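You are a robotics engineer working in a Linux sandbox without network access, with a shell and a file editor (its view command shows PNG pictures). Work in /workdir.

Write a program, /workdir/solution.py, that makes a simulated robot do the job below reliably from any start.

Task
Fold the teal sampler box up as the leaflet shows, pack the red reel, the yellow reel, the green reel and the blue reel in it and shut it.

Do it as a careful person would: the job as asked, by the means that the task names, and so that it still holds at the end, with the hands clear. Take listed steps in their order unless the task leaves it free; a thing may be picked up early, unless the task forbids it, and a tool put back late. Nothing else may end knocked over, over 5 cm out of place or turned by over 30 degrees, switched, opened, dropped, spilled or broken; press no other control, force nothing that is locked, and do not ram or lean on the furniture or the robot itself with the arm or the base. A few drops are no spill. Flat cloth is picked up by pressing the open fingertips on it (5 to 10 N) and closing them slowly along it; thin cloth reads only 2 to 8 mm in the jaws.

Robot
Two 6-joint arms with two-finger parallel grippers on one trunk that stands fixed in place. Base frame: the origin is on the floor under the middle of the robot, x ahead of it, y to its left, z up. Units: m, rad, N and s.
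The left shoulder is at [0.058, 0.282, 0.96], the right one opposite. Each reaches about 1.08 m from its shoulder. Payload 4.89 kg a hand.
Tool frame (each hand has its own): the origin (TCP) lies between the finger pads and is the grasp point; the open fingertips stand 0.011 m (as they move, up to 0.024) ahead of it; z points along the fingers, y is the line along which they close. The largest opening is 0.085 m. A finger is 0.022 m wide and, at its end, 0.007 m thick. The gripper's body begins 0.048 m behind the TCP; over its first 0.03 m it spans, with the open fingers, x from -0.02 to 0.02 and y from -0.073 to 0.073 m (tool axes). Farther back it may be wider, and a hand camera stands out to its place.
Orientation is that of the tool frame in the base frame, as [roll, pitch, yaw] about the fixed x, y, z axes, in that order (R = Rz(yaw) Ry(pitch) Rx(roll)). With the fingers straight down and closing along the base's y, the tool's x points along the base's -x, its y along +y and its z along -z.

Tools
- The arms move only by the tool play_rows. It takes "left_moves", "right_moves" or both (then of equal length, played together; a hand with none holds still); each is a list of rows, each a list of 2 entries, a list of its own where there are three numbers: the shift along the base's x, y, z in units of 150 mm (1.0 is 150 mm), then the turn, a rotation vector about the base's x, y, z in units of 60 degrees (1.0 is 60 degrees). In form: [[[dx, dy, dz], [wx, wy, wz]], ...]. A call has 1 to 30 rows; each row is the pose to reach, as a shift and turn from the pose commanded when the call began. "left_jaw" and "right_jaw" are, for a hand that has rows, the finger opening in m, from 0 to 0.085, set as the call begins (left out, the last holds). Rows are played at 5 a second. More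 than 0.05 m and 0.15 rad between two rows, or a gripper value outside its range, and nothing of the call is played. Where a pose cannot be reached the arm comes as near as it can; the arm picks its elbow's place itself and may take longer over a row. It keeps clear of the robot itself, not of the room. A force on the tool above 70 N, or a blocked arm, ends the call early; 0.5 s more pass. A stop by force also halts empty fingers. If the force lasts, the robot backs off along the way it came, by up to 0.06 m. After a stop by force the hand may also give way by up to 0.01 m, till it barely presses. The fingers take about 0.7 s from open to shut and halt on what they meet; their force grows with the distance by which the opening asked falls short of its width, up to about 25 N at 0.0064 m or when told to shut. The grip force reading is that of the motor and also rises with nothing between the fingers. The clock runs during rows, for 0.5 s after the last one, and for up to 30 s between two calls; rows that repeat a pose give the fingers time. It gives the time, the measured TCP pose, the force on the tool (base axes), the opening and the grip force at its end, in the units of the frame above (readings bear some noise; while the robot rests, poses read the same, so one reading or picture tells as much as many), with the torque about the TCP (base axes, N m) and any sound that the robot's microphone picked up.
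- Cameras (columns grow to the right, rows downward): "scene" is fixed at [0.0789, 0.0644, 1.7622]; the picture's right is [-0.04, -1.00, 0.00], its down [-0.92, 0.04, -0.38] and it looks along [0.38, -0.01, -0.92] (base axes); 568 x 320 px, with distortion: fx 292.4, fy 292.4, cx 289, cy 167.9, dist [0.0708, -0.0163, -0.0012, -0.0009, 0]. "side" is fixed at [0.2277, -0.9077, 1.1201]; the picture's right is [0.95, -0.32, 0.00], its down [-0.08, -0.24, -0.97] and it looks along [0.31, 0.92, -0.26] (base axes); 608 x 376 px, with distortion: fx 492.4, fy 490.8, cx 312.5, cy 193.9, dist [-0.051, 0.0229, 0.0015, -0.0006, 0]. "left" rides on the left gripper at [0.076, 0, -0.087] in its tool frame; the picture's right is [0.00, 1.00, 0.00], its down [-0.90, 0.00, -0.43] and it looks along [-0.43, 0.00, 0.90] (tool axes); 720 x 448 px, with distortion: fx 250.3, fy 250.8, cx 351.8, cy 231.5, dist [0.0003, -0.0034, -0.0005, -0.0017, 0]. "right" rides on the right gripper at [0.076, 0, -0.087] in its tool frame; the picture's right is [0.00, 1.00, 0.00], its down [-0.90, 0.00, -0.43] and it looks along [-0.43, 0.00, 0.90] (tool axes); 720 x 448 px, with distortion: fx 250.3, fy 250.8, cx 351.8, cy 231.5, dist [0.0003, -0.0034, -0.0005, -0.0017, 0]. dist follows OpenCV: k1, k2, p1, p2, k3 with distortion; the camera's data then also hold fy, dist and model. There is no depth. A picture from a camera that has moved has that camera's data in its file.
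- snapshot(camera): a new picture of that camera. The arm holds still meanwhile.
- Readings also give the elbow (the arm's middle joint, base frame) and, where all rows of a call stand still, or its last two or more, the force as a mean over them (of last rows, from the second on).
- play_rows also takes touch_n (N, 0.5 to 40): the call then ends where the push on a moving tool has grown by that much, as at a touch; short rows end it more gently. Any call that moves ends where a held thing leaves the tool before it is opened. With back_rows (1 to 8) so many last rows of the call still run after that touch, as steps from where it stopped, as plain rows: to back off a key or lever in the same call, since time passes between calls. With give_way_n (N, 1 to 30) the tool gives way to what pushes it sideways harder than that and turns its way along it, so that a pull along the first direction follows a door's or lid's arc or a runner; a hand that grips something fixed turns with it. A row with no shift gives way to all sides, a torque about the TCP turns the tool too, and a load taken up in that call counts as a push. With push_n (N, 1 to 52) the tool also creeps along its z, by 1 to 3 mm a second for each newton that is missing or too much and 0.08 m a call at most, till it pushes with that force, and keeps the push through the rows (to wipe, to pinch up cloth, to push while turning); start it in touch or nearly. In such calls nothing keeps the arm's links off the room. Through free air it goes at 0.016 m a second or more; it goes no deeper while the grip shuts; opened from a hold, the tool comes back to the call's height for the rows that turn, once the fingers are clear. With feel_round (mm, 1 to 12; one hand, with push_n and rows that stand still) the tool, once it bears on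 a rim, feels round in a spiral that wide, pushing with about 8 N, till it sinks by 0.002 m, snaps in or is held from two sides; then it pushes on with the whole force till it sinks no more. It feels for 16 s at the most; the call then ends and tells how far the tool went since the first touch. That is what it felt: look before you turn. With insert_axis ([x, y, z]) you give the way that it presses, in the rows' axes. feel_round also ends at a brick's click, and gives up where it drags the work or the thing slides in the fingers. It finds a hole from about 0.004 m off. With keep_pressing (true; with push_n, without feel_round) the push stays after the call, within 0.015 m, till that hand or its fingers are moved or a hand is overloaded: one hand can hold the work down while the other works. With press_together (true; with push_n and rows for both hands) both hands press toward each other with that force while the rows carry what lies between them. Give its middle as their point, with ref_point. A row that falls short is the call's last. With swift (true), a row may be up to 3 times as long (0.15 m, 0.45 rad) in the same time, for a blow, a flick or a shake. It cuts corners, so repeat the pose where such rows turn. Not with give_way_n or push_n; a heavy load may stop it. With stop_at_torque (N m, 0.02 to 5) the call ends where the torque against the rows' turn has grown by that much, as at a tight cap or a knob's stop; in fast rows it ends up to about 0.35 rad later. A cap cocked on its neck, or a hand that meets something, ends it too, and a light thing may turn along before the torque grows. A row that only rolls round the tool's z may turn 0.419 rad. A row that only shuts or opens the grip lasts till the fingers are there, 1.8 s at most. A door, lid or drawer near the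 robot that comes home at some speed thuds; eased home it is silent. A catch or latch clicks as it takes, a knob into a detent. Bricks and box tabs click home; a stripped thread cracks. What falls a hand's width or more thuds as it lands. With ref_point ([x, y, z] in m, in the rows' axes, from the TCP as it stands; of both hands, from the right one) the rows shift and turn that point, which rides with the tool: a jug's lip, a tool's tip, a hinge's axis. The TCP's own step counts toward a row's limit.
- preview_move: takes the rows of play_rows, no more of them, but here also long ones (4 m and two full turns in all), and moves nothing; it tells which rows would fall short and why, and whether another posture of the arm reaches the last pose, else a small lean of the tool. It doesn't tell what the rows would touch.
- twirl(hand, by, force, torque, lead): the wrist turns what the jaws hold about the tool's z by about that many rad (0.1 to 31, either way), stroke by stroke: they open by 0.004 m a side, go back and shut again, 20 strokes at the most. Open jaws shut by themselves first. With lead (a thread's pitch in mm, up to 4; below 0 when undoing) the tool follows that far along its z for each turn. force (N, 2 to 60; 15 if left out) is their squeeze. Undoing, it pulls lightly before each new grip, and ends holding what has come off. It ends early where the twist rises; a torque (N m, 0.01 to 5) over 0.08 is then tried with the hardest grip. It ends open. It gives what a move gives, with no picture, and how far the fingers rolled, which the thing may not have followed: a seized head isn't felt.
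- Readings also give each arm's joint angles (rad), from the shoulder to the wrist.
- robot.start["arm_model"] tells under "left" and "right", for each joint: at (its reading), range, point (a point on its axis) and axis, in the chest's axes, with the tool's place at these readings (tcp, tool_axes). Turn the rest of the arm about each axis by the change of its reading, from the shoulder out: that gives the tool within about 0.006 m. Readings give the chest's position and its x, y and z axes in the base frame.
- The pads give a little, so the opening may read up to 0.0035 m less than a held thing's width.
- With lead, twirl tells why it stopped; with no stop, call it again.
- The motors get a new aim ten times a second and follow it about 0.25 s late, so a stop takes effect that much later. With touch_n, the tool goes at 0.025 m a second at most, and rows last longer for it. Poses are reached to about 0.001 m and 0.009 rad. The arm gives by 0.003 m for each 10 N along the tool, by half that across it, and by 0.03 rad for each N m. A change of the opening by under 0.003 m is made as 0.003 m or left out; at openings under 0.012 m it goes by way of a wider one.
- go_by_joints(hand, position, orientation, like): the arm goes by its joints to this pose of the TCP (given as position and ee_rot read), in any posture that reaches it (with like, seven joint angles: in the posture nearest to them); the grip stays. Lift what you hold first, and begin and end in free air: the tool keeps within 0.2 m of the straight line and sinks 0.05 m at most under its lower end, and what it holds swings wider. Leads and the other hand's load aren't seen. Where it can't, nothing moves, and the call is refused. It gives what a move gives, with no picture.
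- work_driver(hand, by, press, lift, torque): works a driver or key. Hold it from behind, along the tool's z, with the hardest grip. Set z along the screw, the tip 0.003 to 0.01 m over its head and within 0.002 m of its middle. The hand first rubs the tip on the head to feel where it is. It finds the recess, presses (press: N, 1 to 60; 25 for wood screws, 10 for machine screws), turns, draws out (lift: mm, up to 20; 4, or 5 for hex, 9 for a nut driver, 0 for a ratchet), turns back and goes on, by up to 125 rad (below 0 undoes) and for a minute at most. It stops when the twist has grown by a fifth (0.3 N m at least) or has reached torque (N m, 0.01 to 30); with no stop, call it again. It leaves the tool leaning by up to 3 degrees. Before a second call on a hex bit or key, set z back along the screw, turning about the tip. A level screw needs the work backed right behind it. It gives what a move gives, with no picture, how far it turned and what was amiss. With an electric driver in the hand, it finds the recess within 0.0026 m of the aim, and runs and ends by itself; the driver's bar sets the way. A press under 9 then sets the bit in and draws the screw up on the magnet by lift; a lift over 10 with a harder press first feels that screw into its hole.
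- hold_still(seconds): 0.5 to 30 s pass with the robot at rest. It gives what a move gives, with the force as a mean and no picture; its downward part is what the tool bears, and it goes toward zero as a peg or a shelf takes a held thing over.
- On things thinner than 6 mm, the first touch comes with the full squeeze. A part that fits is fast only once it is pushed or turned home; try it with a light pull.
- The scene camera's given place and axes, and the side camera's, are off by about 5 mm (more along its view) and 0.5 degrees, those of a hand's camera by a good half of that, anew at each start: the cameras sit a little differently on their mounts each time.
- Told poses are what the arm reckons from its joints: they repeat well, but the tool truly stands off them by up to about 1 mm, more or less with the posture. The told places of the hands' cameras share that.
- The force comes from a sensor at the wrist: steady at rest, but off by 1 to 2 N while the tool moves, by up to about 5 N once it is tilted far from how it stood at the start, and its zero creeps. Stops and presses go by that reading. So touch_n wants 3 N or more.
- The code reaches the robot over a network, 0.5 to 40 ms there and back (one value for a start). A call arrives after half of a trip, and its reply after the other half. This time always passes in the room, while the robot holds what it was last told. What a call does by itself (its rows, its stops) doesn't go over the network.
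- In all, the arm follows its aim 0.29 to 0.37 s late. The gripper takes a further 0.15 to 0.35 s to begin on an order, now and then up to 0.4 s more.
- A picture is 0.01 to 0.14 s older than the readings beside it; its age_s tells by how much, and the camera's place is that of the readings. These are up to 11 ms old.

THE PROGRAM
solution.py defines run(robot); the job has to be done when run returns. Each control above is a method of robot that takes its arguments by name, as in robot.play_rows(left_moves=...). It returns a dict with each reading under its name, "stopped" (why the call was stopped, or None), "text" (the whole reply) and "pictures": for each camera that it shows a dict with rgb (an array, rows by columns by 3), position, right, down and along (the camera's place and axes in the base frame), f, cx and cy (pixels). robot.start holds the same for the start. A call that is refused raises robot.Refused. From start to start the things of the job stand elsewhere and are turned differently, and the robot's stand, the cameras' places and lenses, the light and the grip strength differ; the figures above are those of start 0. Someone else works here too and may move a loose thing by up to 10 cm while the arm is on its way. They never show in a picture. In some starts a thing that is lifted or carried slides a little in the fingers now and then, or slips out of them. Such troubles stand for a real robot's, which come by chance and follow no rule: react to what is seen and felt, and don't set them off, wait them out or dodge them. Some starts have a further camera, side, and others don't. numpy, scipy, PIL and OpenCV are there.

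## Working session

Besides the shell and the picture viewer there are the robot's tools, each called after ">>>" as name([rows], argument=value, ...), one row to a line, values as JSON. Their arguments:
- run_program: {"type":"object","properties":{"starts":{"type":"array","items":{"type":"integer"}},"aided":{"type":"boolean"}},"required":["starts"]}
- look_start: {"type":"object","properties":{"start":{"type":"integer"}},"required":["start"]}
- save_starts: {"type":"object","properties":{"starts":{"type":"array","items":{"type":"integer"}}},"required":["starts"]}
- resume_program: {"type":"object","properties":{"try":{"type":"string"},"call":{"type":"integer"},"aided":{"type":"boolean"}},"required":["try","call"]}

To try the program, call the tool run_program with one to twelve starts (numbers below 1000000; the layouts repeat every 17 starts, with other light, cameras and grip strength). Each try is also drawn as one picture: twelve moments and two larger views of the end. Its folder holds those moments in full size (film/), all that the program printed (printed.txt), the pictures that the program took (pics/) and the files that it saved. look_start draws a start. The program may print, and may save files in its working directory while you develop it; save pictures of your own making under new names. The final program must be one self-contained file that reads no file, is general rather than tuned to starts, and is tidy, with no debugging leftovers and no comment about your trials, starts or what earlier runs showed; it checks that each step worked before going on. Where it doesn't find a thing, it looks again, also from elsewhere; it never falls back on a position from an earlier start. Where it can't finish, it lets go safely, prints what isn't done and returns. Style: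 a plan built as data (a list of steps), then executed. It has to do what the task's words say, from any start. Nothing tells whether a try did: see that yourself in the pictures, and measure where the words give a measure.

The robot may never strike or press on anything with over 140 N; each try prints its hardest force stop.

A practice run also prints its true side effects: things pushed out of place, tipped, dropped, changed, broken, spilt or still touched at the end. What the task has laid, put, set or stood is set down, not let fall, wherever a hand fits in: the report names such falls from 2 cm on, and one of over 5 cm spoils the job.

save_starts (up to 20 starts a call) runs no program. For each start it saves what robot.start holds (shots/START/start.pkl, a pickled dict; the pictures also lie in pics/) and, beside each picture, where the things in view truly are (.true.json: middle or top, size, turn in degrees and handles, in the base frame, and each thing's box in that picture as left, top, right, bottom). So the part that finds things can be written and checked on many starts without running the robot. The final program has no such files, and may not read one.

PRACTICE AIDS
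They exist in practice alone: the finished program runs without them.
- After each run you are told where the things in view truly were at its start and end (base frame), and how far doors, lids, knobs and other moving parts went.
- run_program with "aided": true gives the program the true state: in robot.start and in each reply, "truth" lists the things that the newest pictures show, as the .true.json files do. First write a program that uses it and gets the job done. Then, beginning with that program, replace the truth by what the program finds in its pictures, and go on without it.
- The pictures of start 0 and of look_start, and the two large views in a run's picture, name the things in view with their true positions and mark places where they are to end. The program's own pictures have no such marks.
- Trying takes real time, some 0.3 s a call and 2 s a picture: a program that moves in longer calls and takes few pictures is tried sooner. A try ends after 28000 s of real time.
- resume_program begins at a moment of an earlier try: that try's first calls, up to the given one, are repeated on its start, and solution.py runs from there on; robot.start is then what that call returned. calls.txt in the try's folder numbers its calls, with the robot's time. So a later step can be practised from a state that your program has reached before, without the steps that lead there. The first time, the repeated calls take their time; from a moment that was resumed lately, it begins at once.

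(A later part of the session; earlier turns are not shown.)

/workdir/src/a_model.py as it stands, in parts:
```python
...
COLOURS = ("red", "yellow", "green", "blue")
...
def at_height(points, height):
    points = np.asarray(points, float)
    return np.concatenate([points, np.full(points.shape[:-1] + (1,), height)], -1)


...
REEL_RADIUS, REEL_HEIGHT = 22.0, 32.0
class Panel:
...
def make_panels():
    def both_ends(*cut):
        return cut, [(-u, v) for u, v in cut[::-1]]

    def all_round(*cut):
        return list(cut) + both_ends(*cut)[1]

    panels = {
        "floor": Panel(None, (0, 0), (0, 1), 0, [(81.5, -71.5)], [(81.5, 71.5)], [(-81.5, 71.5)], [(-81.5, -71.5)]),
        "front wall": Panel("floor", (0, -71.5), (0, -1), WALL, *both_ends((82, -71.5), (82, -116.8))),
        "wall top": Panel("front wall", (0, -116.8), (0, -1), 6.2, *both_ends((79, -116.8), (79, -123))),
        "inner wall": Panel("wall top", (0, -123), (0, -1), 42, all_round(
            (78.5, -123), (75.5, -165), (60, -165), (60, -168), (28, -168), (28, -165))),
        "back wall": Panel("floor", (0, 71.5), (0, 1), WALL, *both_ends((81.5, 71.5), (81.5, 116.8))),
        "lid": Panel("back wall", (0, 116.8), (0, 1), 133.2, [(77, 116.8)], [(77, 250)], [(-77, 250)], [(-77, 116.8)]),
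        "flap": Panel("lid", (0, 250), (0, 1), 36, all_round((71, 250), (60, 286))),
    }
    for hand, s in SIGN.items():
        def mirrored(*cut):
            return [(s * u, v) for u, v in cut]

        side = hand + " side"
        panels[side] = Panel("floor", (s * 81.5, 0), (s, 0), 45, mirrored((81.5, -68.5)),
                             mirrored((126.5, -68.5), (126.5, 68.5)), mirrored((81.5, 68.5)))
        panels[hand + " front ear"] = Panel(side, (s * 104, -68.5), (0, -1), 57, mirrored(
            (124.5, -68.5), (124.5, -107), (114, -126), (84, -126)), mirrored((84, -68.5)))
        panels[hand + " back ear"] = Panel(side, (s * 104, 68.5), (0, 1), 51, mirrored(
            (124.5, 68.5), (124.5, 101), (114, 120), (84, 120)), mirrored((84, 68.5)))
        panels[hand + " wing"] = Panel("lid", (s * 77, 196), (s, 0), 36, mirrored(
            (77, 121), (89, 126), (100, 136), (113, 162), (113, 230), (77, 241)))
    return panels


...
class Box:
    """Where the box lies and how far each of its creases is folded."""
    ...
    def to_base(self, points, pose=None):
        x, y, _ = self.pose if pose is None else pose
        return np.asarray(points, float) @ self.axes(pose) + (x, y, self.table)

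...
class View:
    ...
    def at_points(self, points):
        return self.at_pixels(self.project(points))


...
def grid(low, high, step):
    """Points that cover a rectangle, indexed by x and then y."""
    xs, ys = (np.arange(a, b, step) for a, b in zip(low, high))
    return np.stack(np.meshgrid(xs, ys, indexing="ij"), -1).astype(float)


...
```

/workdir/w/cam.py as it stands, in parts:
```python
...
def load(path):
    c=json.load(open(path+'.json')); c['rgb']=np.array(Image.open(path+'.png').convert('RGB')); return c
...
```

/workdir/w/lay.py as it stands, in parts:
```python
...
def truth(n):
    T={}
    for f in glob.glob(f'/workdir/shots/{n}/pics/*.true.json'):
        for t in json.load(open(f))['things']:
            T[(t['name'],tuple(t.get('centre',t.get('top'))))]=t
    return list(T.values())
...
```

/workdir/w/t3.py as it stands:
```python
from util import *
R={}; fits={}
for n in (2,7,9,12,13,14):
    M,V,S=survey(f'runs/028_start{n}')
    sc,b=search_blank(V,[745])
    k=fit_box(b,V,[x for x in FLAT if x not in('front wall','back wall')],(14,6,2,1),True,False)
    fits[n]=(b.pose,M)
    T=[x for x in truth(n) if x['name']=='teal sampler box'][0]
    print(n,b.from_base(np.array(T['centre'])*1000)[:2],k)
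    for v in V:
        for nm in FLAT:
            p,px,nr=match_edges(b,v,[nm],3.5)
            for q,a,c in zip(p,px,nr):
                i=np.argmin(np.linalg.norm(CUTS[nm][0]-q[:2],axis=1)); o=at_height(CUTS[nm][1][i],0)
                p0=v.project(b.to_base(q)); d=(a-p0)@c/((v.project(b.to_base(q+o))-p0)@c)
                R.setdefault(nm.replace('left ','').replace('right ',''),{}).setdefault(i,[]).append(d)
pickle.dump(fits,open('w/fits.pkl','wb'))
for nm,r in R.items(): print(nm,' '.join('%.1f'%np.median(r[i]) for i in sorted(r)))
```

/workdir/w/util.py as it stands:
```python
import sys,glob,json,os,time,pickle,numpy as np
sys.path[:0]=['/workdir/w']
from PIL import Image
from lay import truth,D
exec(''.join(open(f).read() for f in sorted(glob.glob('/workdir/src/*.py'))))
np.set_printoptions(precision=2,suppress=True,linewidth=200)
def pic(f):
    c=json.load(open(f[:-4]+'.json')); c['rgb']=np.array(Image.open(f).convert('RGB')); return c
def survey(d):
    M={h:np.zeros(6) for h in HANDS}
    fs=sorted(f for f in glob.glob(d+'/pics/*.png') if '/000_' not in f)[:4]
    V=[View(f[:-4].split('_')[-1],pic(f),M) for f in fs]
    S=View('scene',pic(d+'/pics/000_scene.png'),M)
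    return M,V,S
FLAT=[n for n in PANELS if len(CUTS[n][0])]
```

```bash
cd /workdir; python3 - <<'EOF'
s=open('src/a_model.py').read()
s=s.replace("(78.5, -123), (75.5, -165), (60, -165), (60, -168), (28, -168), (28, -165)","(78.5, -123), (75.5, -165.8), (60, -165.8), (60, -168.8), (29, -168.8), (29, -165.8)")
s=s.replace("(0, -123), (0, -1), 42,","(0, -123), (0, -1), 42.8,")
s=s.replace("both_ends((81.5, 71.5), (81.5, 116.8))","both_ends((81, 71.5), (81, 116.8))")
s=s.replace("all_round((71, 250), (60, 286))","all_round((71.6, 250), (60, 285.7))")
s=s.replace("mirrored((126.5, -68.5), (126.5, 68.5))","mirrored((126.3, -68.5), (126.3, 68.5))")
s=s.replace("(114, -126), (84, -126)","(114, -126.6), (84, -126.6)")
s=s.replace("(77, 121), (89, 126), (100, 136), (113, 162), (113, 230), (77, 241)","(77, 122.5), (90, 127.7), (102, 140), (113.6, 162.5), (113.6, 228.5), (77, 242)")
s=s.replace("(s * 77, 196), (s, 0), 36,","(s * 77, 196), (s, 0), 36.5,")
open('src/a_model.py','w').write(s)
EOF
cat >> src/b_see.py <<'EOF'


def thread_colours(rgb):
    """Which pixels have the colour of each reel's thread."""
    r, g, b = np.moveaxis(rgb + 4, -1, 0)
    return {"red": (g < 0.42 * r) & (b < 0.45 * r) & (r > 25),
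            "yellow": (b < 0.34 * r) & (g > 0.58 * r) & (g < 0.97 * r) & (r > 45),
            "green": (g > 1.02 * r) & (b < 0.66 * g) & (r > 0.3 * g) & (g > 22),
            "blue": (b > 1.45 * g) & (b > 1.7 * r) & (b > 25)}


def ring(inner, outer, step):
    count = int(outer / step) + 1
    radius = np.hypot(*np.mgrid[-count:count + 1, -count:count + 1]) * step
    inside = ((radius >= inner) & (radius <= outer)).astype(np.float32)
    return inside / inside.sum()


def find_reel_tops(views, height, low, high):
    """Places between low and high where a plain wooden disc with a dark hole lies at this height."""
    step = 1.0
    cells = grid(low, high, step)
    total, weights = 0, 1e-9
    for view in views:
        colours = view.at_points(at_height(cells, height))
        shade = colours.min(-1)
        face = cv2.filter2D(shade, -1, ring(8, 18, step)) + 5
        rough = np.sqrt(np.maximum(cv2.filter2D((shade + 5) ** 2, -1, ring(8, 18, step)) - face ** 2, 0))
        score = np.clip((face - cv2.filter2D(shade + 5, -1, ring(0, 3.2, step)) - 1.5 * rough) / face, 0, 1)
        seen = cv2.filter2D(np.float32(colours.max(-1) > 40), -1, ring(8, 18, step)) > 0.97
        drop = view.place[2] - height
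        weight = seen * (drop / (np.sum((cells - view.place[:2]) ** 2, -1) + drop ** 2)) ** 2
        total, weights = total + weight * score, weights + weight
    score = total / weights
    tops = []
    for i, j in np.argwhere((score == ndimage.maximum_filter(score, 31)) & (score > 0.2)):
        near = np.s_[max(i - 3, 0):i + 4, max(j - 3, 0):j + 4]
        weight = np.maximum(score[near] - 0.6 * score[i, j], 0)
        tops.append(np.sum(cells[near] * weight[..., None], (0, 1)) / weight.sum())
    return tops


def thread_shares(views, place, height):
    """For a reel whose top is at this height, the share of its visible side that has each colour."""
    shares, weights = dict.fromkeys(COLOURS, 0.0), 0.5
    for view in views:
        toward = view.place - (*place, height)
        slant = np.hypot(*toward[:2]) / np.linalg.norm(toward)
        around = np.arctan2(toward[1], toward[0]) + np.linspace(-0.7, 0.7, 9)
        rim = place + (REEL_RADIUS - 2) * np.stack([np.cos(around), np.sin(around)], -1)
        colours = view.at_points(np.stack([at_height(rim, height - depth) for depth in range(12, 27, 2)]))
        if slant > 0.22 and colours.max(-1).min() > 0:
            weight = slant * REEL_HEIGHT * view.focal[0] / np.linalg.norm(toward)
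            weights += weight
            for colour, match in thread_colours(colours).items():
                shares[colour] += weight * match.mean()
    return {colour: share / weights for colour, share in shares.items()}
EOF
cat > w/t4.py <<'EOF'
from util import *
fits=pickle.load(open('w/fits.pkl','rb'))
for n in fits:
    M,V,S=survey(f'runs/028_start{n}'); M.update(fits[n][1]); b=Box(*fits[n][0],745); t=time.time()
    mid=b.to_base((0,59,0))[:2]
    tops=find_reel_tops(V,777,mid-(330,300),mid+(330,400))
    T={x['name']:np.array(x['centre'][:2])*1000 for x in truth(n) if 'reel' in x['name']}
    print(n,len(tops),'%.1fs'%(time.time()-t),end=' | ')
    for p in tops:
        sh=thread_shares(V,p,777); c=max(sh,key=sh.get); nm=min(T,key=lambda k:np.linalg.norm(T[k]-p))
        if sh[c]>0.05 or np.linalg.norm(T[nm]-p)<10: print(c[0],'%.2f'%sh[c],nm[0],(p-T[nm]).round(1),end='; ')
    print()
EOF
python3 w/t3.py | head -6; python3 w/t4.py
```

```text
2 [-0.3   0.23] (np.int64(633), np.int64(335))
7 [-0.84 -0.  ] (np.int64(641), np.int64(324))
9 [0.15 0.74] (np.int64(637), np.int64(327))
12 [ 0.37 -0.12] (np.int64(608), np.int64(304))
13 [-0.52  0.38] (np.int64(623), np.int64(335))
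14 [-0.29  0.19] (np.int64(627), np.int64(329))
2 5 0.9s | r 0.96 r [-0.1 -0.8]; y 0.84 y [-0.9 -0.4]; g 0.90 g [-0.2 -0.9]; b 0.47 b [-1.3  0.2]; 
7 5 0.9s | r 0.96 r [-0.4 -2.4]; y 0.75 y [-0.8 -1.2]; g 0.87 g [-1.2 -0.9]; b 0.19 b [-0.5 -0.4]; 
9 6 0.9s | r 0.96 r [0.5 1.1]; y 0.88 y [0.8 0.3]; g 0.89 g [ 0.9 -0.5]; b 0.79 b [ 0.3 -0.9]; 
12 5 0.9s | r 0.97 r [0.9 0.8]; y 0.88 y [1. 0.]; g 0.98 g [ 0.3 -0.9]; b 0.87 b [ 0.1 -1.2]; 
13 5 0.7s | r 0.93 r [0.4 0.3]; y 0.96 y [ 0.4 -0.7]; g 0.82 g [-0.3 -0.9]; b 0.61 b [ 0.4 -1.7]; 
14 7 0.8s | r 0.96 r [ 0.5 -0.2]; y 0.24 y [0.1 0.4]; b 0.53 b [0.4 0.5]; g 0.85 g [-0.5  0.3]; g 0.08 g [  4.2 -24.9]; 
```

```bash
cd /workdir && ls -la . src w && cat src/a_model.py
```

```text
.:
total 52
drwxr-xr-x  8 agent agent  4096 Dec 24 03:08 .
drwxr-xr-x 22 root  root   4096 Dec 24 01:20 ..
drwxr-xr-x  2 agent agent  4096 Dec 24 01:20 pics
drwxr-xr-x 34 agent agent  4096 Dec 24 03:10 runs
drwxr-xr-x 19 agent agent  4096 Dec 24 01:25 shots
-rw-r--r--  1 agent agent 13007 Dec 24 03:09 solution.py
drwxr-xr-x  2 agent agent  4096 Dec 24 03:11 src
drwxr-xr-x  3 agent agent  4096 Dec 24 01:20 start0
drwxr-xr-x  2 agent agent  4096 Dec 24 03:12 w

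src:
total 32
drwxr-xr-x 2 agent agent 4096 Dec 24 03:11 .
drwxr-xr-x 8 agent agent 4096 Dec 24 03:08 ..
-rw-r--r-- 1 agent agent 8874 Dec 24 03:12 a_model.py
-rw-r--r-- 1 agent agent 7630 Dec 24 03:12 b_see.py
-rw-r--r-- 1 agent agent 3953 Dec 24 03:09 c_arms.py

w:
total 7368
drwxr-xr-x 2 agent agent    4096 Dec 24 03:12 .
drwxr-xr-x 8 agent agent    4096 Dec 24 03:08 ..
-rw-r--r-- 1 agent agent  362903 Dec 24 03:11 a.png
-rw-r--r-- 1 agent agent 1407136 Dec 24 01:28 b.png
-rw-r--r-- 1 agent agent  950280 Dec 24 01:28 c.png
-rw-r--r-- 1 agent agent     522 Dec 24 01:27 cam.py
-rw-r--r-- 1 agent agent     802 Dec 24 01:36 e1.py
-rw-r--r-- 1 agent agent     699 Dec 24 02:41 e10.py
-rw-r--r-- 1 agent agent    2080 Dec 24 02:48 e11.py
-rw-r--r-- 1 agent agent     931 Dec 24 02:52 e12.py
-rw-r--r-- 1 agent agent     546 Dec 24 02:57 e13.py
-rw-r--r-- 1 agent agent     385 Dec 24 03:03 e14.py
-rw-r--r-- 1 agent agent    2482 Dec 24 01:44 e2.py
-rw-r--r-- 1 agent agent     622 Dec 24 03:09 e20.py
-rw-r--r-- 1 agent agent    1291 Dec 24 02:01 e3.py
-rw-r--r-- 1 agent agent    1781 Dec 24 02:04 e4.py
-rw-r--r-- 1 agent agent    3147 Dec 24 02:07 e5.py
-rw-r--r-- 1 agent agent     927 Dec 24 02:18 e6.py
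-rw-r--r-- 1 agent agent    1594 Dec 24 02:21 e7.py
-rw-r--r-- 1 agent agent     788 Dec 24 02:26 e8.py
-rw-r--r-- 1 agent agent    1112 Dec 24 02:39 e9.py
-rw-r--r-- 1 agent agent    1465 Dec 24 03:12 fits.pkl
-rw-r--r-- 1 agent agent    2570 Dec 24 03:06 lay.py
-rw-r--r-- 1 agent agent    5984 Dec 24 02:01 lib0.py
-rw-r--r-- 1 agent agent    2653 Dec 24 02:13 lib1.py
-rw-r--r-- 1 agent agent    3334 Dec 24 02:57 lib2.py
-rw-r--r-- 1 agent agent 2509800 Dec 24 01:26 m1.png
-rw-r--r-- 1 agent agent 2171141 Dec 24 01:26 m2.png
-rw-r--r-- 1 agent agent    1255 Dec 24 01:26 mont.py
-rw-r--r-- 1 agent agent    1057 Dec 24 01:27 rect.py
-rw-r--r-- 1 agent agent    1336 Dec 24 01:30 show.py
-rw-r--r-- 1 agent agent     600 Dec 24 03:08 t1.py
-rw-r--r-- 1 agent agent    1017 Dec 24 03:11 t2.py
-rw-r--r-- 1 agent agent     920 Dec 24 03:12 t3.py
-rw-r--r-- 1 agent agent     660 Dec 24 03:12 t4.py
-rw-r--r-- 1 agent agent     668 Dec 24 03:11 util.py
"""Fold the teal sampler box, pack the four reels in it and shut it.

Lengths are in mm and angles in degrees, except where they go to the robot.
The box has its own axes: u across it toward the robot's right, v toward the
lid and w up from the table, with the origin under the middle of its floor.
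"""
import cv2
import numpy as np
from scipy import ndimage
from scipy.optimize import least_squares
from scipy.spatial.transform import Rotation

HANDS = ("left", "right")
SIGN = {"left": -1, "right": 1}
OTHER = {"left": "right", "right": "left"}
COLOURS = ("red", "yellow", "green", "blue")
UP = np.array([0.0, 0.0, 1.0])


class Failed(Exception):
    """A step could not be done."""


def unit(vector):
    return np.asarray(vector, float) / np.linalg.norm(vector)


def cos_sin(degrees):
    return np.cos(np.radians(degrees)), np.sin(np.radians(degrees))


def at_height(points, height):
    points = np.asarray(points, float)
    return np.concatenate([points, np.full(points.shape[:-1] + (1,), height)], -1)


# ---------------------------------------------------------------- the things

CARD = 3.0
WALL = 45.3
REEL_RADIUS, REEL_HEIGHT = 22.0, 32.0


class Panel:
    """A panel of the flat blank: its crease, the way out from it, and its cut edges."""

    def __init__(self, parent, crease, out, length, *cuts):
        self.parent, self.length = parent, length
        self.crease, self.out = np.array(crease, float), np.array(out, float)
        self.cuts = [np.array(cut, float) for cut in cuts]
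        self.outline = np.concatenate(self.cuts)


def make_panels():
    def both_ends(*cut):
        return cut, [(-u, v) for u, v in cut[::-1]]

    def all_round(*cut):
        return list(cut) + both_ends(*cut)[1]

    panels = {
        "floor": Panel(None, (0, 0), (0, 1), 0, [(81.5, -71.5)], [(81.5, 71.5)], [(-81.5, 71.5)], [(-81.5, -71.5)]),
        "front wall": Panel("floor", (0, -71.5), (0, -1), WALL, *both_ends((82, -71.5), (82, -116.8))),
        "wall top": Panel("front wall", (0, -116.8), (0, -1), 6.2, *both_ends((79, -116.8), (79, -123))),
        "inner wall": Panel("wall top", (0, -123), (0, -1), 42.8, all_round(
            (78.5, -123), (75.5, -165.8), (60, -165.8), (60, -168.8), (29, -168.8), (29, -165.8))),
        "back wall": Panel("floor", (0, 71.5), (0, 1), WALL, *both_ends((81, 71.5), (81, 116.8))),
        "lid": Panel("back wall", (0, 116.8), (0, 1), 133.2, [(77, 116.8)], [(77, 250)], [(-77, 250)], [(-77, 116.8)]),
        "flap": Panel("lid", (0, 250), (0, 1), 36, all_round((71.6, 250), (60, 285.7))),
    }
    for hand, s in SIGN.items():
        def mirrored(*cut):
            return [(s * u, v) for u, v in cut]

        side = hand + " side"
        panels[side] = Panel("floor", (s * 81.5, 0), (s, 0), 45, mirrored((81.5, -68.5)),
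                             mirrored((126.3, -68.5), (126.3, 68.5)), mirrored((81.5, 68.5)))
        panels[hand + " front ear"] = Panel(side, (s * 104, -68.5), (0, -1), 57, mirrored(
            (124.5, -68.5), (124.5, -107), (114, -126.6), (84, -126.6)), mirrored((84, -68.5)))
        panels[hand + " back ear"] = Panel(side, (s * 104, 68.5), (0, 1), 51, mirrored(
            (124.5, 68.5), (124.5, 101), (114, 120), (84, 120)), mirrored((84, 68.5)))
        panels[hand + " wing"] = Panel("lid", (s * 77, 196), (s, 0), 36.5, mirrored(
            (77, 122.5), (90, 127.7), (102, 140), (113.6, 162.5), (113.6, 228.5), (77, 242)))
    return panels


PANELS = make_panels()


class Box:
    """Where the box lies and how far each of its creases is folded."""

    def __init__(self, x, y, heading, table):
        self.pose = np.array([x, y, heading], float)
        self.table = table
        self.facing = 1 if cos_sin(heading)[0] > 0 else -1
        self.angles = dict.fromkeys(PANELS, 0.0)

    def axes(self, pose=None):
        c, s = cos_sin((self.pose if pose is None else pose)[2])
        return np.array([[self.facing * s, -self.facing * c, 0], [c, s, 0], [0, 0, 1]])

    def to_base(self, points, pose=None):
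        x, y, _ = self.pose if pose is None else pose
        return np.asarray(points, float) @ self.axes(pose) + (x, y, self.table)

    def from_base(self, points):
        return (np.asarray(points, float) - (*self.pose[:2], self.table)) @ self.axes().T

    def folded(self, name, points, angles=None):
        """Where points of a panel, given as on the flat blank, are once it is folded."""
        angles = {**self.angles, **(angles or {})}
        while PANELS[name].parent:
            panel = PANELS[name]
            if angles[name]:
                pivot = at_height(panel.crease, CARD / 2)
                axis = np.cross(at_height(panel.out, 0), UP)
                turn = Rotation.from_rotvec(axis * np.radians(angles[name])).as_matrix()
                points = (points - pivot) @ turn.T + pivot
            name = panel.parent
        return points


# -------------------------------------------------------------------- seeing

class View:
    """A picture with its camera, a hand's own fingers blacked out.

    A mount is the shift and turn of a camera from its told place, in its own axes.
    """

    def __init__(self, camera, picture, mounts, opening=0):
        self.camera, self.mounts = camera, mounts
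        self.place = 1000 * np.array(picture["position"], float)
        self.axes = np.array([picture[k] for k in ("right", "down", "along")], float)
        self.focal = np.array([picture["f"], picture.get("fy", picture["f"])])
        self.centre = np.array([picture["cx"], picture["cy"]])
        self.dist = (list(picture.get("dist", ())) + [0] * 5)[:5]
        self.rgb = cv2.GaussianBlur(np.asarray(picture["rgb"], np.float32), (0, 0), 0.6)
        if camera in HANDS:
            rows, columns = np.indices(self.rgb.shape[:2])
            aside = np.abs(columns - self.centre[0]) / self.focal[0] - opening / 240
            below = (rows - self.centre[1]) / self.focal[1]
            self.rgb[(below > 0.06) & (aside < 0.12) | (below > 0.13 + 0.62 * np.maximum(aside, 0))] = 0

    def project(self, points, mount=None):
        mount = self.mounts.get(self.camera, np.zeros(6)) if mount is None else mount
        turn = Rotation.from_rotvec(np.radians(mount[3:])).as_matrix()
        local = ((np.asarray(points) - self.place) @ self.axes.T - mount[:3]) @ turn
        depth = np.maximum(local[..., 2], 1.0)
        x, y = np.clip(local[..., 0] / depth, -2, 2), np.clip(local[..., 1] / depth, -2, 2)
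        k1, k2, p1, p2, k3 = self.dist
        r2 = np.minimum(x * x + y * y, 3.5)
        scale = 1 + r2 * (k1 + r2 * (k2 + r2 * k3))
        bent = np.stack([x * scale + 2 * p1 * x * y + p2 * (r2 + 2 * x * x),
                         y * scale + 2 * p2 * x * y + p1 * (r2 + 2 * y * y)], -1)
        return bent * self.focal + self.centre

    def at_pixels(self, pixels):
        """The colours at a two-dimensional array of pixels; black outside the picture."""
        return cv2.remap(self.rgb, pixels.astype(np.float32), None, cv2.INTER_LINEAR)

    def at_points(self, points):
        return self.at_pixels(self.project(points))


def tealness(rgb):
    """From 0 to 1: how much a colour is that of the card's face."""
    r, g, b = np.moveaxis(rgb, -1, 0)
    lead = (np.minimum(g, 1.25 * b) - r) / (np.maximum(g, b) + 8)
    return np.clip((lead - 0.1) / 0.25, 0, 1) * (b < 1.45 * g)


def grid(low, high, step):
    """Points that cover a rectangle, indexed by x and then y."""
    xs, ys = (np.arange(a, b, step) for a, b in zip(low, high))
    return np.stack(np.meshgrid(xs, ys, indexing="ij"), -1).astype(float)


def search_blank(views, heights):
    """The best match of the flat blank's shape with the teal in the views: (score, box)."""
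    step, reach = 6, 44
    cells = grid((0, -800), (1200, 800), step)
    middle = np.array([0, 59, 0])
    shapes = []
    for heading in range(0, 360, 4):
        axes = Box(0, 0, heading, 0).axes()
        shape = np.zeros((2 * reach + 1,) * 2, np.uint8)
        for panel in PANELS.values():
            corners = ((at_height(panel.outline, 0) - middle) @ axes)[:, 1::-1] / step + reach
            cv2.fillPoly(shape, [np.round(corners * 16).astype(np.int32)], 1, shift=4)
        rim = cv2.dilate(shape, np.ones((9, 9), np.uint8)) - shape
        shapes.append((heading, axes, (shape.astype(np.float32) - rim) / np.float32(shape.sum())))
    best = (-1, None)
    for height in heights:
        seen = [tealness(view.at_points(at_height(cells, height + CARD))) for view in views]
        teal = ((np.max(seen, 0) + np.mean(seen, 0)) / 2).astype(np.float32)
        for heading, axes, shape in shapes:
            _, score, _, (j, i) = cv2.minMaxLoc(cv2.matchTemplate(teal, shape, cv2.TM_CCORR))
            if score > best[0]:
                best = (score, Box(*(cells[i + reach, j + reach] - (middle @ axes)[:2]), heading, height))
    return best
```

```bash
cd /workdir && cat src/b_see.py src/c_arms.py w/e20.py w/util.py
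```

```text
def cut_points(name, spacing=4):
    """Points along a panel's cut edges on the flat blank, and the way out of the panel at each."""
    panel, points, outward = PANELS[name], [], []
    for cut in panel.cuts:
        for a, b in zip(cut, cut[1:]):
            length = np.linalg.norm(b - a)
            way = (b - a) / length
            normal = np.array([way[1], -way[0]])
            normal *= np.sign(normal @ (a - panel.outline.mean(0)))
            for distance in np.arange(3, length - 2.9, spacing):
                points.append(a + way * distance)
                outward.append(normal)
    return np.reshape(points, (-1, 2)), np.reshape(outward, (-1, 2))


CUTS = {name: cut_points(name) for name in PANELS}


def face_edge(box, view, name, angles=None):
    """The cut edge of that face of a panel which the view sees: points and ways out, in box axes."""
    points, outward = CUTS[name]
    middle = at_height(points, CARD / 2)
    middle, above, beyond = box.folded(name, np.stack([middle, middle + UP, middle + at_height(outward, 0)]), angles)
    normal = above - middle
    seen_side = np.sign(np.sum((box.from_base(view.place) - middle) * normal, -1, keepdims=True))
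    return middle + normal * seen_side * CARD / 2, beyond - middle


def match_edges(box, view, names, reach):
    """Pair points on the panels' edges with the pixels, within reach mm, where the teal ends."""
    points, outward = map(np.concatenate, zip(*(face_edge(box, view, name) for name in names)))
    pixels = view.project(box.to_base(points))
    across = view.project(box.to_base(points + outward)) - pixels
    lengthwise = np.concatenate([np.diff(box.folded(name, np.stack(
        [at_height(CUTS[name][0], 0), at_height(CUTS[name][0] + CUTS[name][1][:, ::-1] * (1, -1), 0)])), axis=0)[0]
        for name in names])
    along = view.project(box.to_base(points + lengthwise)) - pixels
    normal = along[:, ::-1] * (1, -1) / (np.linalg.norm(along, axis=1, keepdims=True) + 1e-9)
    spread = np.sum(normal * across, 1)
    normal *= np.sign(spread)[:, None]
    scale = np.linalg.norm(along, axis=1)
    span = np.maximum(2.5, reach * np.abs(spread))
    offsets = np.arange(-np.ceil(span.max()) - 3, np.ceil(span.max()) + 3.1, 0.5)
    colours = view.at_pixels(pixels[:, None] + offsets[:, None] * normal[:, None])
    teal, lead = tealness(colours), colours @ np.array([-1, 0.5, 0.5])
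    drop = lead[:, 2:-6] - lead[:, 6:-2]
    offsets = offsets[4:-4]
    likely = ((teal[:, :-8] > 0.6) & (teal[:, 8:] < 0.4) & (colours[:, 8:].max(-1) > 30)
              & (np.abs(offsets) <= span[:, None]))
    best = np.clip(np.argmax(drop * likely, 1), 1, len(offsets) - 2)
    each = np.arange(len(points))
    before, peak, after = (drop[each, best + k] for k in (-1, 0, 1))
    found = offsets[best] + 0.25 * np.clip((after - before) / np.maximum(2 * peak - before - after, 1e-3), -2, 2)
    good = likely[each, best] & (peak > 6) & (np.abs(spread) > 0.15 * scale)
    return points[good], (pixels + found[:, None] * normal)[good], normal[good]


def fit_box(box, views, names, reaches=(6, 2.5, 1), mounts=False, table=False):
    """Move the box, and if asked the cameras' mounts and the table's height, onto the edges seen.

    Gives how many edge points agree with the result across u and across v.
    """
    known = views[0].mounts
    for reach in reaches:
        matches = [match_edges(box, view, names, reach) for view in views]
        start = np.concatenate([box.pose, [0]] + [known[hand] for hand in HANDS if mounts])

        def misses(x):
            lift = UP * x[3] * table
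            trial = dict(zip(HANDS, x[4:].reshape(-1, 6)))
            return np.concatenate([
                np.sum((view.project(box.to_base(points, x[:3]) + lift, trial.get(view.camera)) - pixels) * normal, 1)
                for view, (points, pixels, normal) in zip(views, matches)])

        def cost(x):
            width = max(0.5, reach / 3)
            miss = misses(x)
            soft = np.sign(miss) * width * np.sqrt(np.log1p((miss / width) ** 2))
            return np.concatenate([soft, 0.05 * (x - start)[:4], (x[4:].reshape(-1, 2, 3) / [[3], [0.3]]).ravel()])

        x = start + least_squares(lambda change: cost(start + change), 0 * start, method="lm", max_nfev=300).x
        agreeing = np.abs(misses(x)) < 1
        box.pose, box.table = x[:3], box.table + x[3] * table
        known.update(zip(HANDS, x[4:].reshape(-1, 6)))
    shifted = [np.abs(misses(np.concatenate([x[:2] + axis[:2], x[2:3], [0], x[4:]]))
                      - misses(np.concatenate([x[:3], [0], x[4:]]))) for axis in box.axes()[:2]]
    return np.sum(agreeing & (shifted[0] > shifted[1])), np.sum(agreeing & (shifted[0] <= shifted[1]))


def thread_colours(rgb):
    """Which pixels have the colour of each reel's thread."""
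    r, g, b = np.moveaxis(rgb + 4, -1, 0)
    return {"red": (g < 0.42 * r) & (b < 0.45 * r) & (r > 25),
            "yellow": (b < 0.34 * r) & (g > 0.58 * r) & (g < 0.97 * r) & (r > 45),
            "green": (g > 1.02 * r) & (b < 0.66 * g) & (r > 0.3 * g) & (g > 22),
            "blue": (b > 1.45 * g) & (b > 1.7 * r) & (b > 25)}


def ring(inner, outer, step):
    count = int(outer / step) + 1
    radius = np.hypot(*np.mgrid[-count:count + 1, -count:count + 1]) * step
    inside = ((radius >= inner) & (radius <= outer)).astype(np.float32)
    return inside / inside.sum()


def find_reel_tops(views, height, low, high):
    """Places between low and high where a plain wooden disc with a dark hole lies at this height."""
    step = 1.0
    cells = grid(low, high, step)
    total, weights = 0, 1e-9
    for view in views:
        colours = view.at_points(at_height(cells, height))
        shade = colours.min(-1)
        face = cv2.filter2D(shade, -1, ring(8, 18, step)) + 5
        rough = np.sqrt(np.maximum(cv2.filter2D((shade + 5) ** 2, -1, ring(8, 18, step)) - face ** 2, 0))
        score = np.clip((face - cv2.filter2D(shade + 5, -1, ring(0, 3.2, step)) - 1.5 * rough) / face, 0, 1)
        seen = cv2.filter2D(np.float32(colours.max(-1) > 40), -1, ring(8, 18, step)) > 0.97
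        drop = view.place[2] - height
        weight = seen * (drop / (np.sum((cells - view.place[:2]) ** 2, -1) + drop ** 2)) ** 2
        total, weights = total + weight * score, weights + weight
    score = total / weights
    tops = []
    for i, j in np.argwhere((score == ndimage.maximum_filter(score, 31)) & (score > 0.2)):
        near = np.s_[max(i - 3, 0):i + 4, max(j - 3, 0):j + 4]
        weight = np.maximum(score[near] - 0.6 * score[i, j], 0)
        tops.append(np.sum(cells[near] * weight[..., None], (0, 1)) / weight.sum())
    return tops


def thread_shares(views, place, height):
    """For a reel whose top is at this height, the share of its visible side that has each colour."""
    shares, weights = dict.fromkeys(COLOURS, 0.0), 0.5
    for view in views:
        toward = view.place - (*place, height)
        slant = np.hypot(*toward[:2]) / np.linalg.norm(toward)
        around = np.arctan2(toward[1], toward[0]) + np.linspace(-0.7, 0.7, 9)
        rim = place + (REEL_RADIUS - 2) * np.stack([np.cos(around), np.sin(around)], -1)
        colours = view.at_points(np.stack([at_height(rim, height - depth) for depth in range(12, 27, 2)]))
        if slant > 0.22 and colours.max(-1).min() > 0:
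            weight = slant * REEL_HEIGHT * view.focal[0] / np.linalg.norm(toward)
            weights += weight
            for colour, match in thread_colours(colours).items():
                shares[colour] += weight * match.mean()
    return {colour: share / weights for colour, share in shares.items()}


# -------------------------------------------------------------------- moving

def tip_ahead(opening):
    """How far the fingertips stand ahead of the TCP; they swing on links."""
    link = 57.15
    return 24 - link + np.sqrt(link ** 2 - (opening / 2 - 5.3) ** 2)


def tool_turn(camera_way, lean):
    """Fingers down, the camera toward camera_way, the wrist leaning toward lean by its length."""
    x = unit(camera_way)
    upright = Rotation.from_matrix(np.stack([x, np.cross(-UP, x), -UP], 1))
    return Rotation.from_rotvec(np.cross(UP, np.radians(lean))) * upright


class Arms:
    """Plays paths of the fingertips. A pose is (tip in the base frame, rotation)."""

    def __init__(self, robot):
        self.robot, self.reading = robot, robot.start
        self.jaw = {hand: min(self.opening(hand), 85) for hand in HANDS}
        self.aim = {hand: self.tcp(hand) for hand in HANDS}
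        self.clicks = 0

    def tcp(self, hand):
        return (1000 * np.array(self.reading[hand + "_position"]),
                Rotation.from_euler("xyz", self.reading[hand + "_ee_rot"]))

    def pose(self, hand):
        place, turn = self.tcp(hand)
        return place + turn.apply(UP * tip_ahead(self.jaw[hand])), turn

    def opening(self, hand):
        return 1000 * self.reading[hand + "_opening"]

    def force(self, hand):
        return np.array(self.reading.get(hand + "_mean force", self.reading[hand + "_contact_force"]))

    def note(self, reply):
        self.reading = reply
        self.clicks += sum(line.count("click") for line in reply["text"].splitlines() if line.startswith("heard"))

    def wait(self, seconds):
        self.note(self.robot.hold_still(seconds=seconds))

    def rows(self, paths, step):
        """TCP poses along the paths, a row apart, the hands passing their waypoints together."""
        ahead = {hand: UP * tip_ahead(self.jaw[hand]) for hand in paths}
        now = {hand: (self.aim[hand][0] + self.aim[hand][1].apply(ahead[hand]), self.aim[hand][1]) for hand in paths}
        rows = {hand: [] for hand in paths}
        for index in range(max(map(len, paths.values()))):
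            goal = {hand: path[min(index, len(path) - 1)] for hand, path in paths.items()}
            shift = {hand: goal[hand][0] - now[hand][0] for hand in paths}
            turn = {hand: (goal[hand][1] * now[hand][1].inv()).as_rotvec() for hand in paths}
            count = 1 + int(max(max(np.linalg.norm(shift[hand]) / step, np.linalg.norm(turn[hand]) / 0.14)
                                for hand in paths))
            for hand in paths:
                for share in np.arange(1, count + 1) / count:
                    rotation = Rotation.from_rotvec(turn[hand] * share) * now[hand][1]
                    rows[hand].append((now[hand][0] + shift[hand] * share - rotation.apply(ahead[hand]), rotation))
            now = goal
        return rows

    def move(self, paths, step=40, rest=0, jaws=None, **options):
        """Follow the paths at step mm a row. Gives the reason if the robot stopped early."""
        for hand, opening in (jaws or {}).items():
            self.jaw[hand] = opening
            options[hand + "_jaw"] = opening / 1000
        rows = {hand: way + way[-1:] * rest for hand, way in self.rows(paths, step).items()}
        while any(rows.values()):
            for hand, way in rows.items():
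                origin, facing = self.aim[hand]
                options[hand + "_moves"] = [
                    [((place - origin) / 150).tolist(), ((turn * facing.inv()).as_rotvec() * 3 / np.pi).tolist()]
                    for place, turn in way[:30]]
            self.note(self.robot.play_rows(**options))
            if self.reading["stopped"]:
                self.aim = {hand: self.tcp(hand) for hand in HANDS}
                return self.reading["stopped"]
            for hand, way in rows.items():
                self.aim[hand], rows[hand] = way[:30][-1], way[30:]
        return None
def run(robot):
    A=Arms(robot)
    sc,b=search_blank([View('scene',robot.start['pictures']['scene'],{})],[745])
    mid=b.to_base((0,59,0))
    A.move({h:[(mid+(20,-SIGN[h]*120,240),tool_turn((-1,0,0),(0,0,0)))] for h in HANDS},jaws=dict.fromkeys(HANDS,0),rest=1)
    for h in HANDS: robot.snapshot(camera=h)
    A.move({h:[(mid+(-20,-SIGN[h]*85,215),tool_turn((0,-SIGN[h],0),(0,0,0)))] for h in HANDS},rest=1)
    for h in HANDS: r=robot.snapshot(camera=h)
    print([(A.tcp(h)[0]-A.aim[h][0]).round(1) for h in HANDS],r['time_s'],r['pictures'][h].keys())
    import json; json.dump(r['truth'],open('truth.json','w'))
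import sys,glob,json,os,time,pickle,numpy as np
sys.path[:0]=['/workdir/w']
from PIL import Image
from lay import truth,D
exec(''.join(open(f).read() for f in sorted(glob.glob('/workdir/src/*.py'))))
np.set_printoptions(precision=2,suppress=True,linewidth=200)
def pic(f):
    c=json.load(open(f[:-4]+'.json')); c['rgb']=np.array(Image.open(f).convert('RGB')); return c
def survey(d):
    M={h:np.zeros(6) for h in HANDS}
    fs=sorted(f for f in glob.glob(d+'/pics/*.png') if '/000_' not in f)[:4]
    V=[View(f[:-4].split('_')[-1],pic(f),M) for f in fs]
    S=View('scene',pic(d+'/pics/000_scene.png'),M)
    return M,V,S
FLAT=[n for n in PANELS if len(CUTS[n][0])]
```

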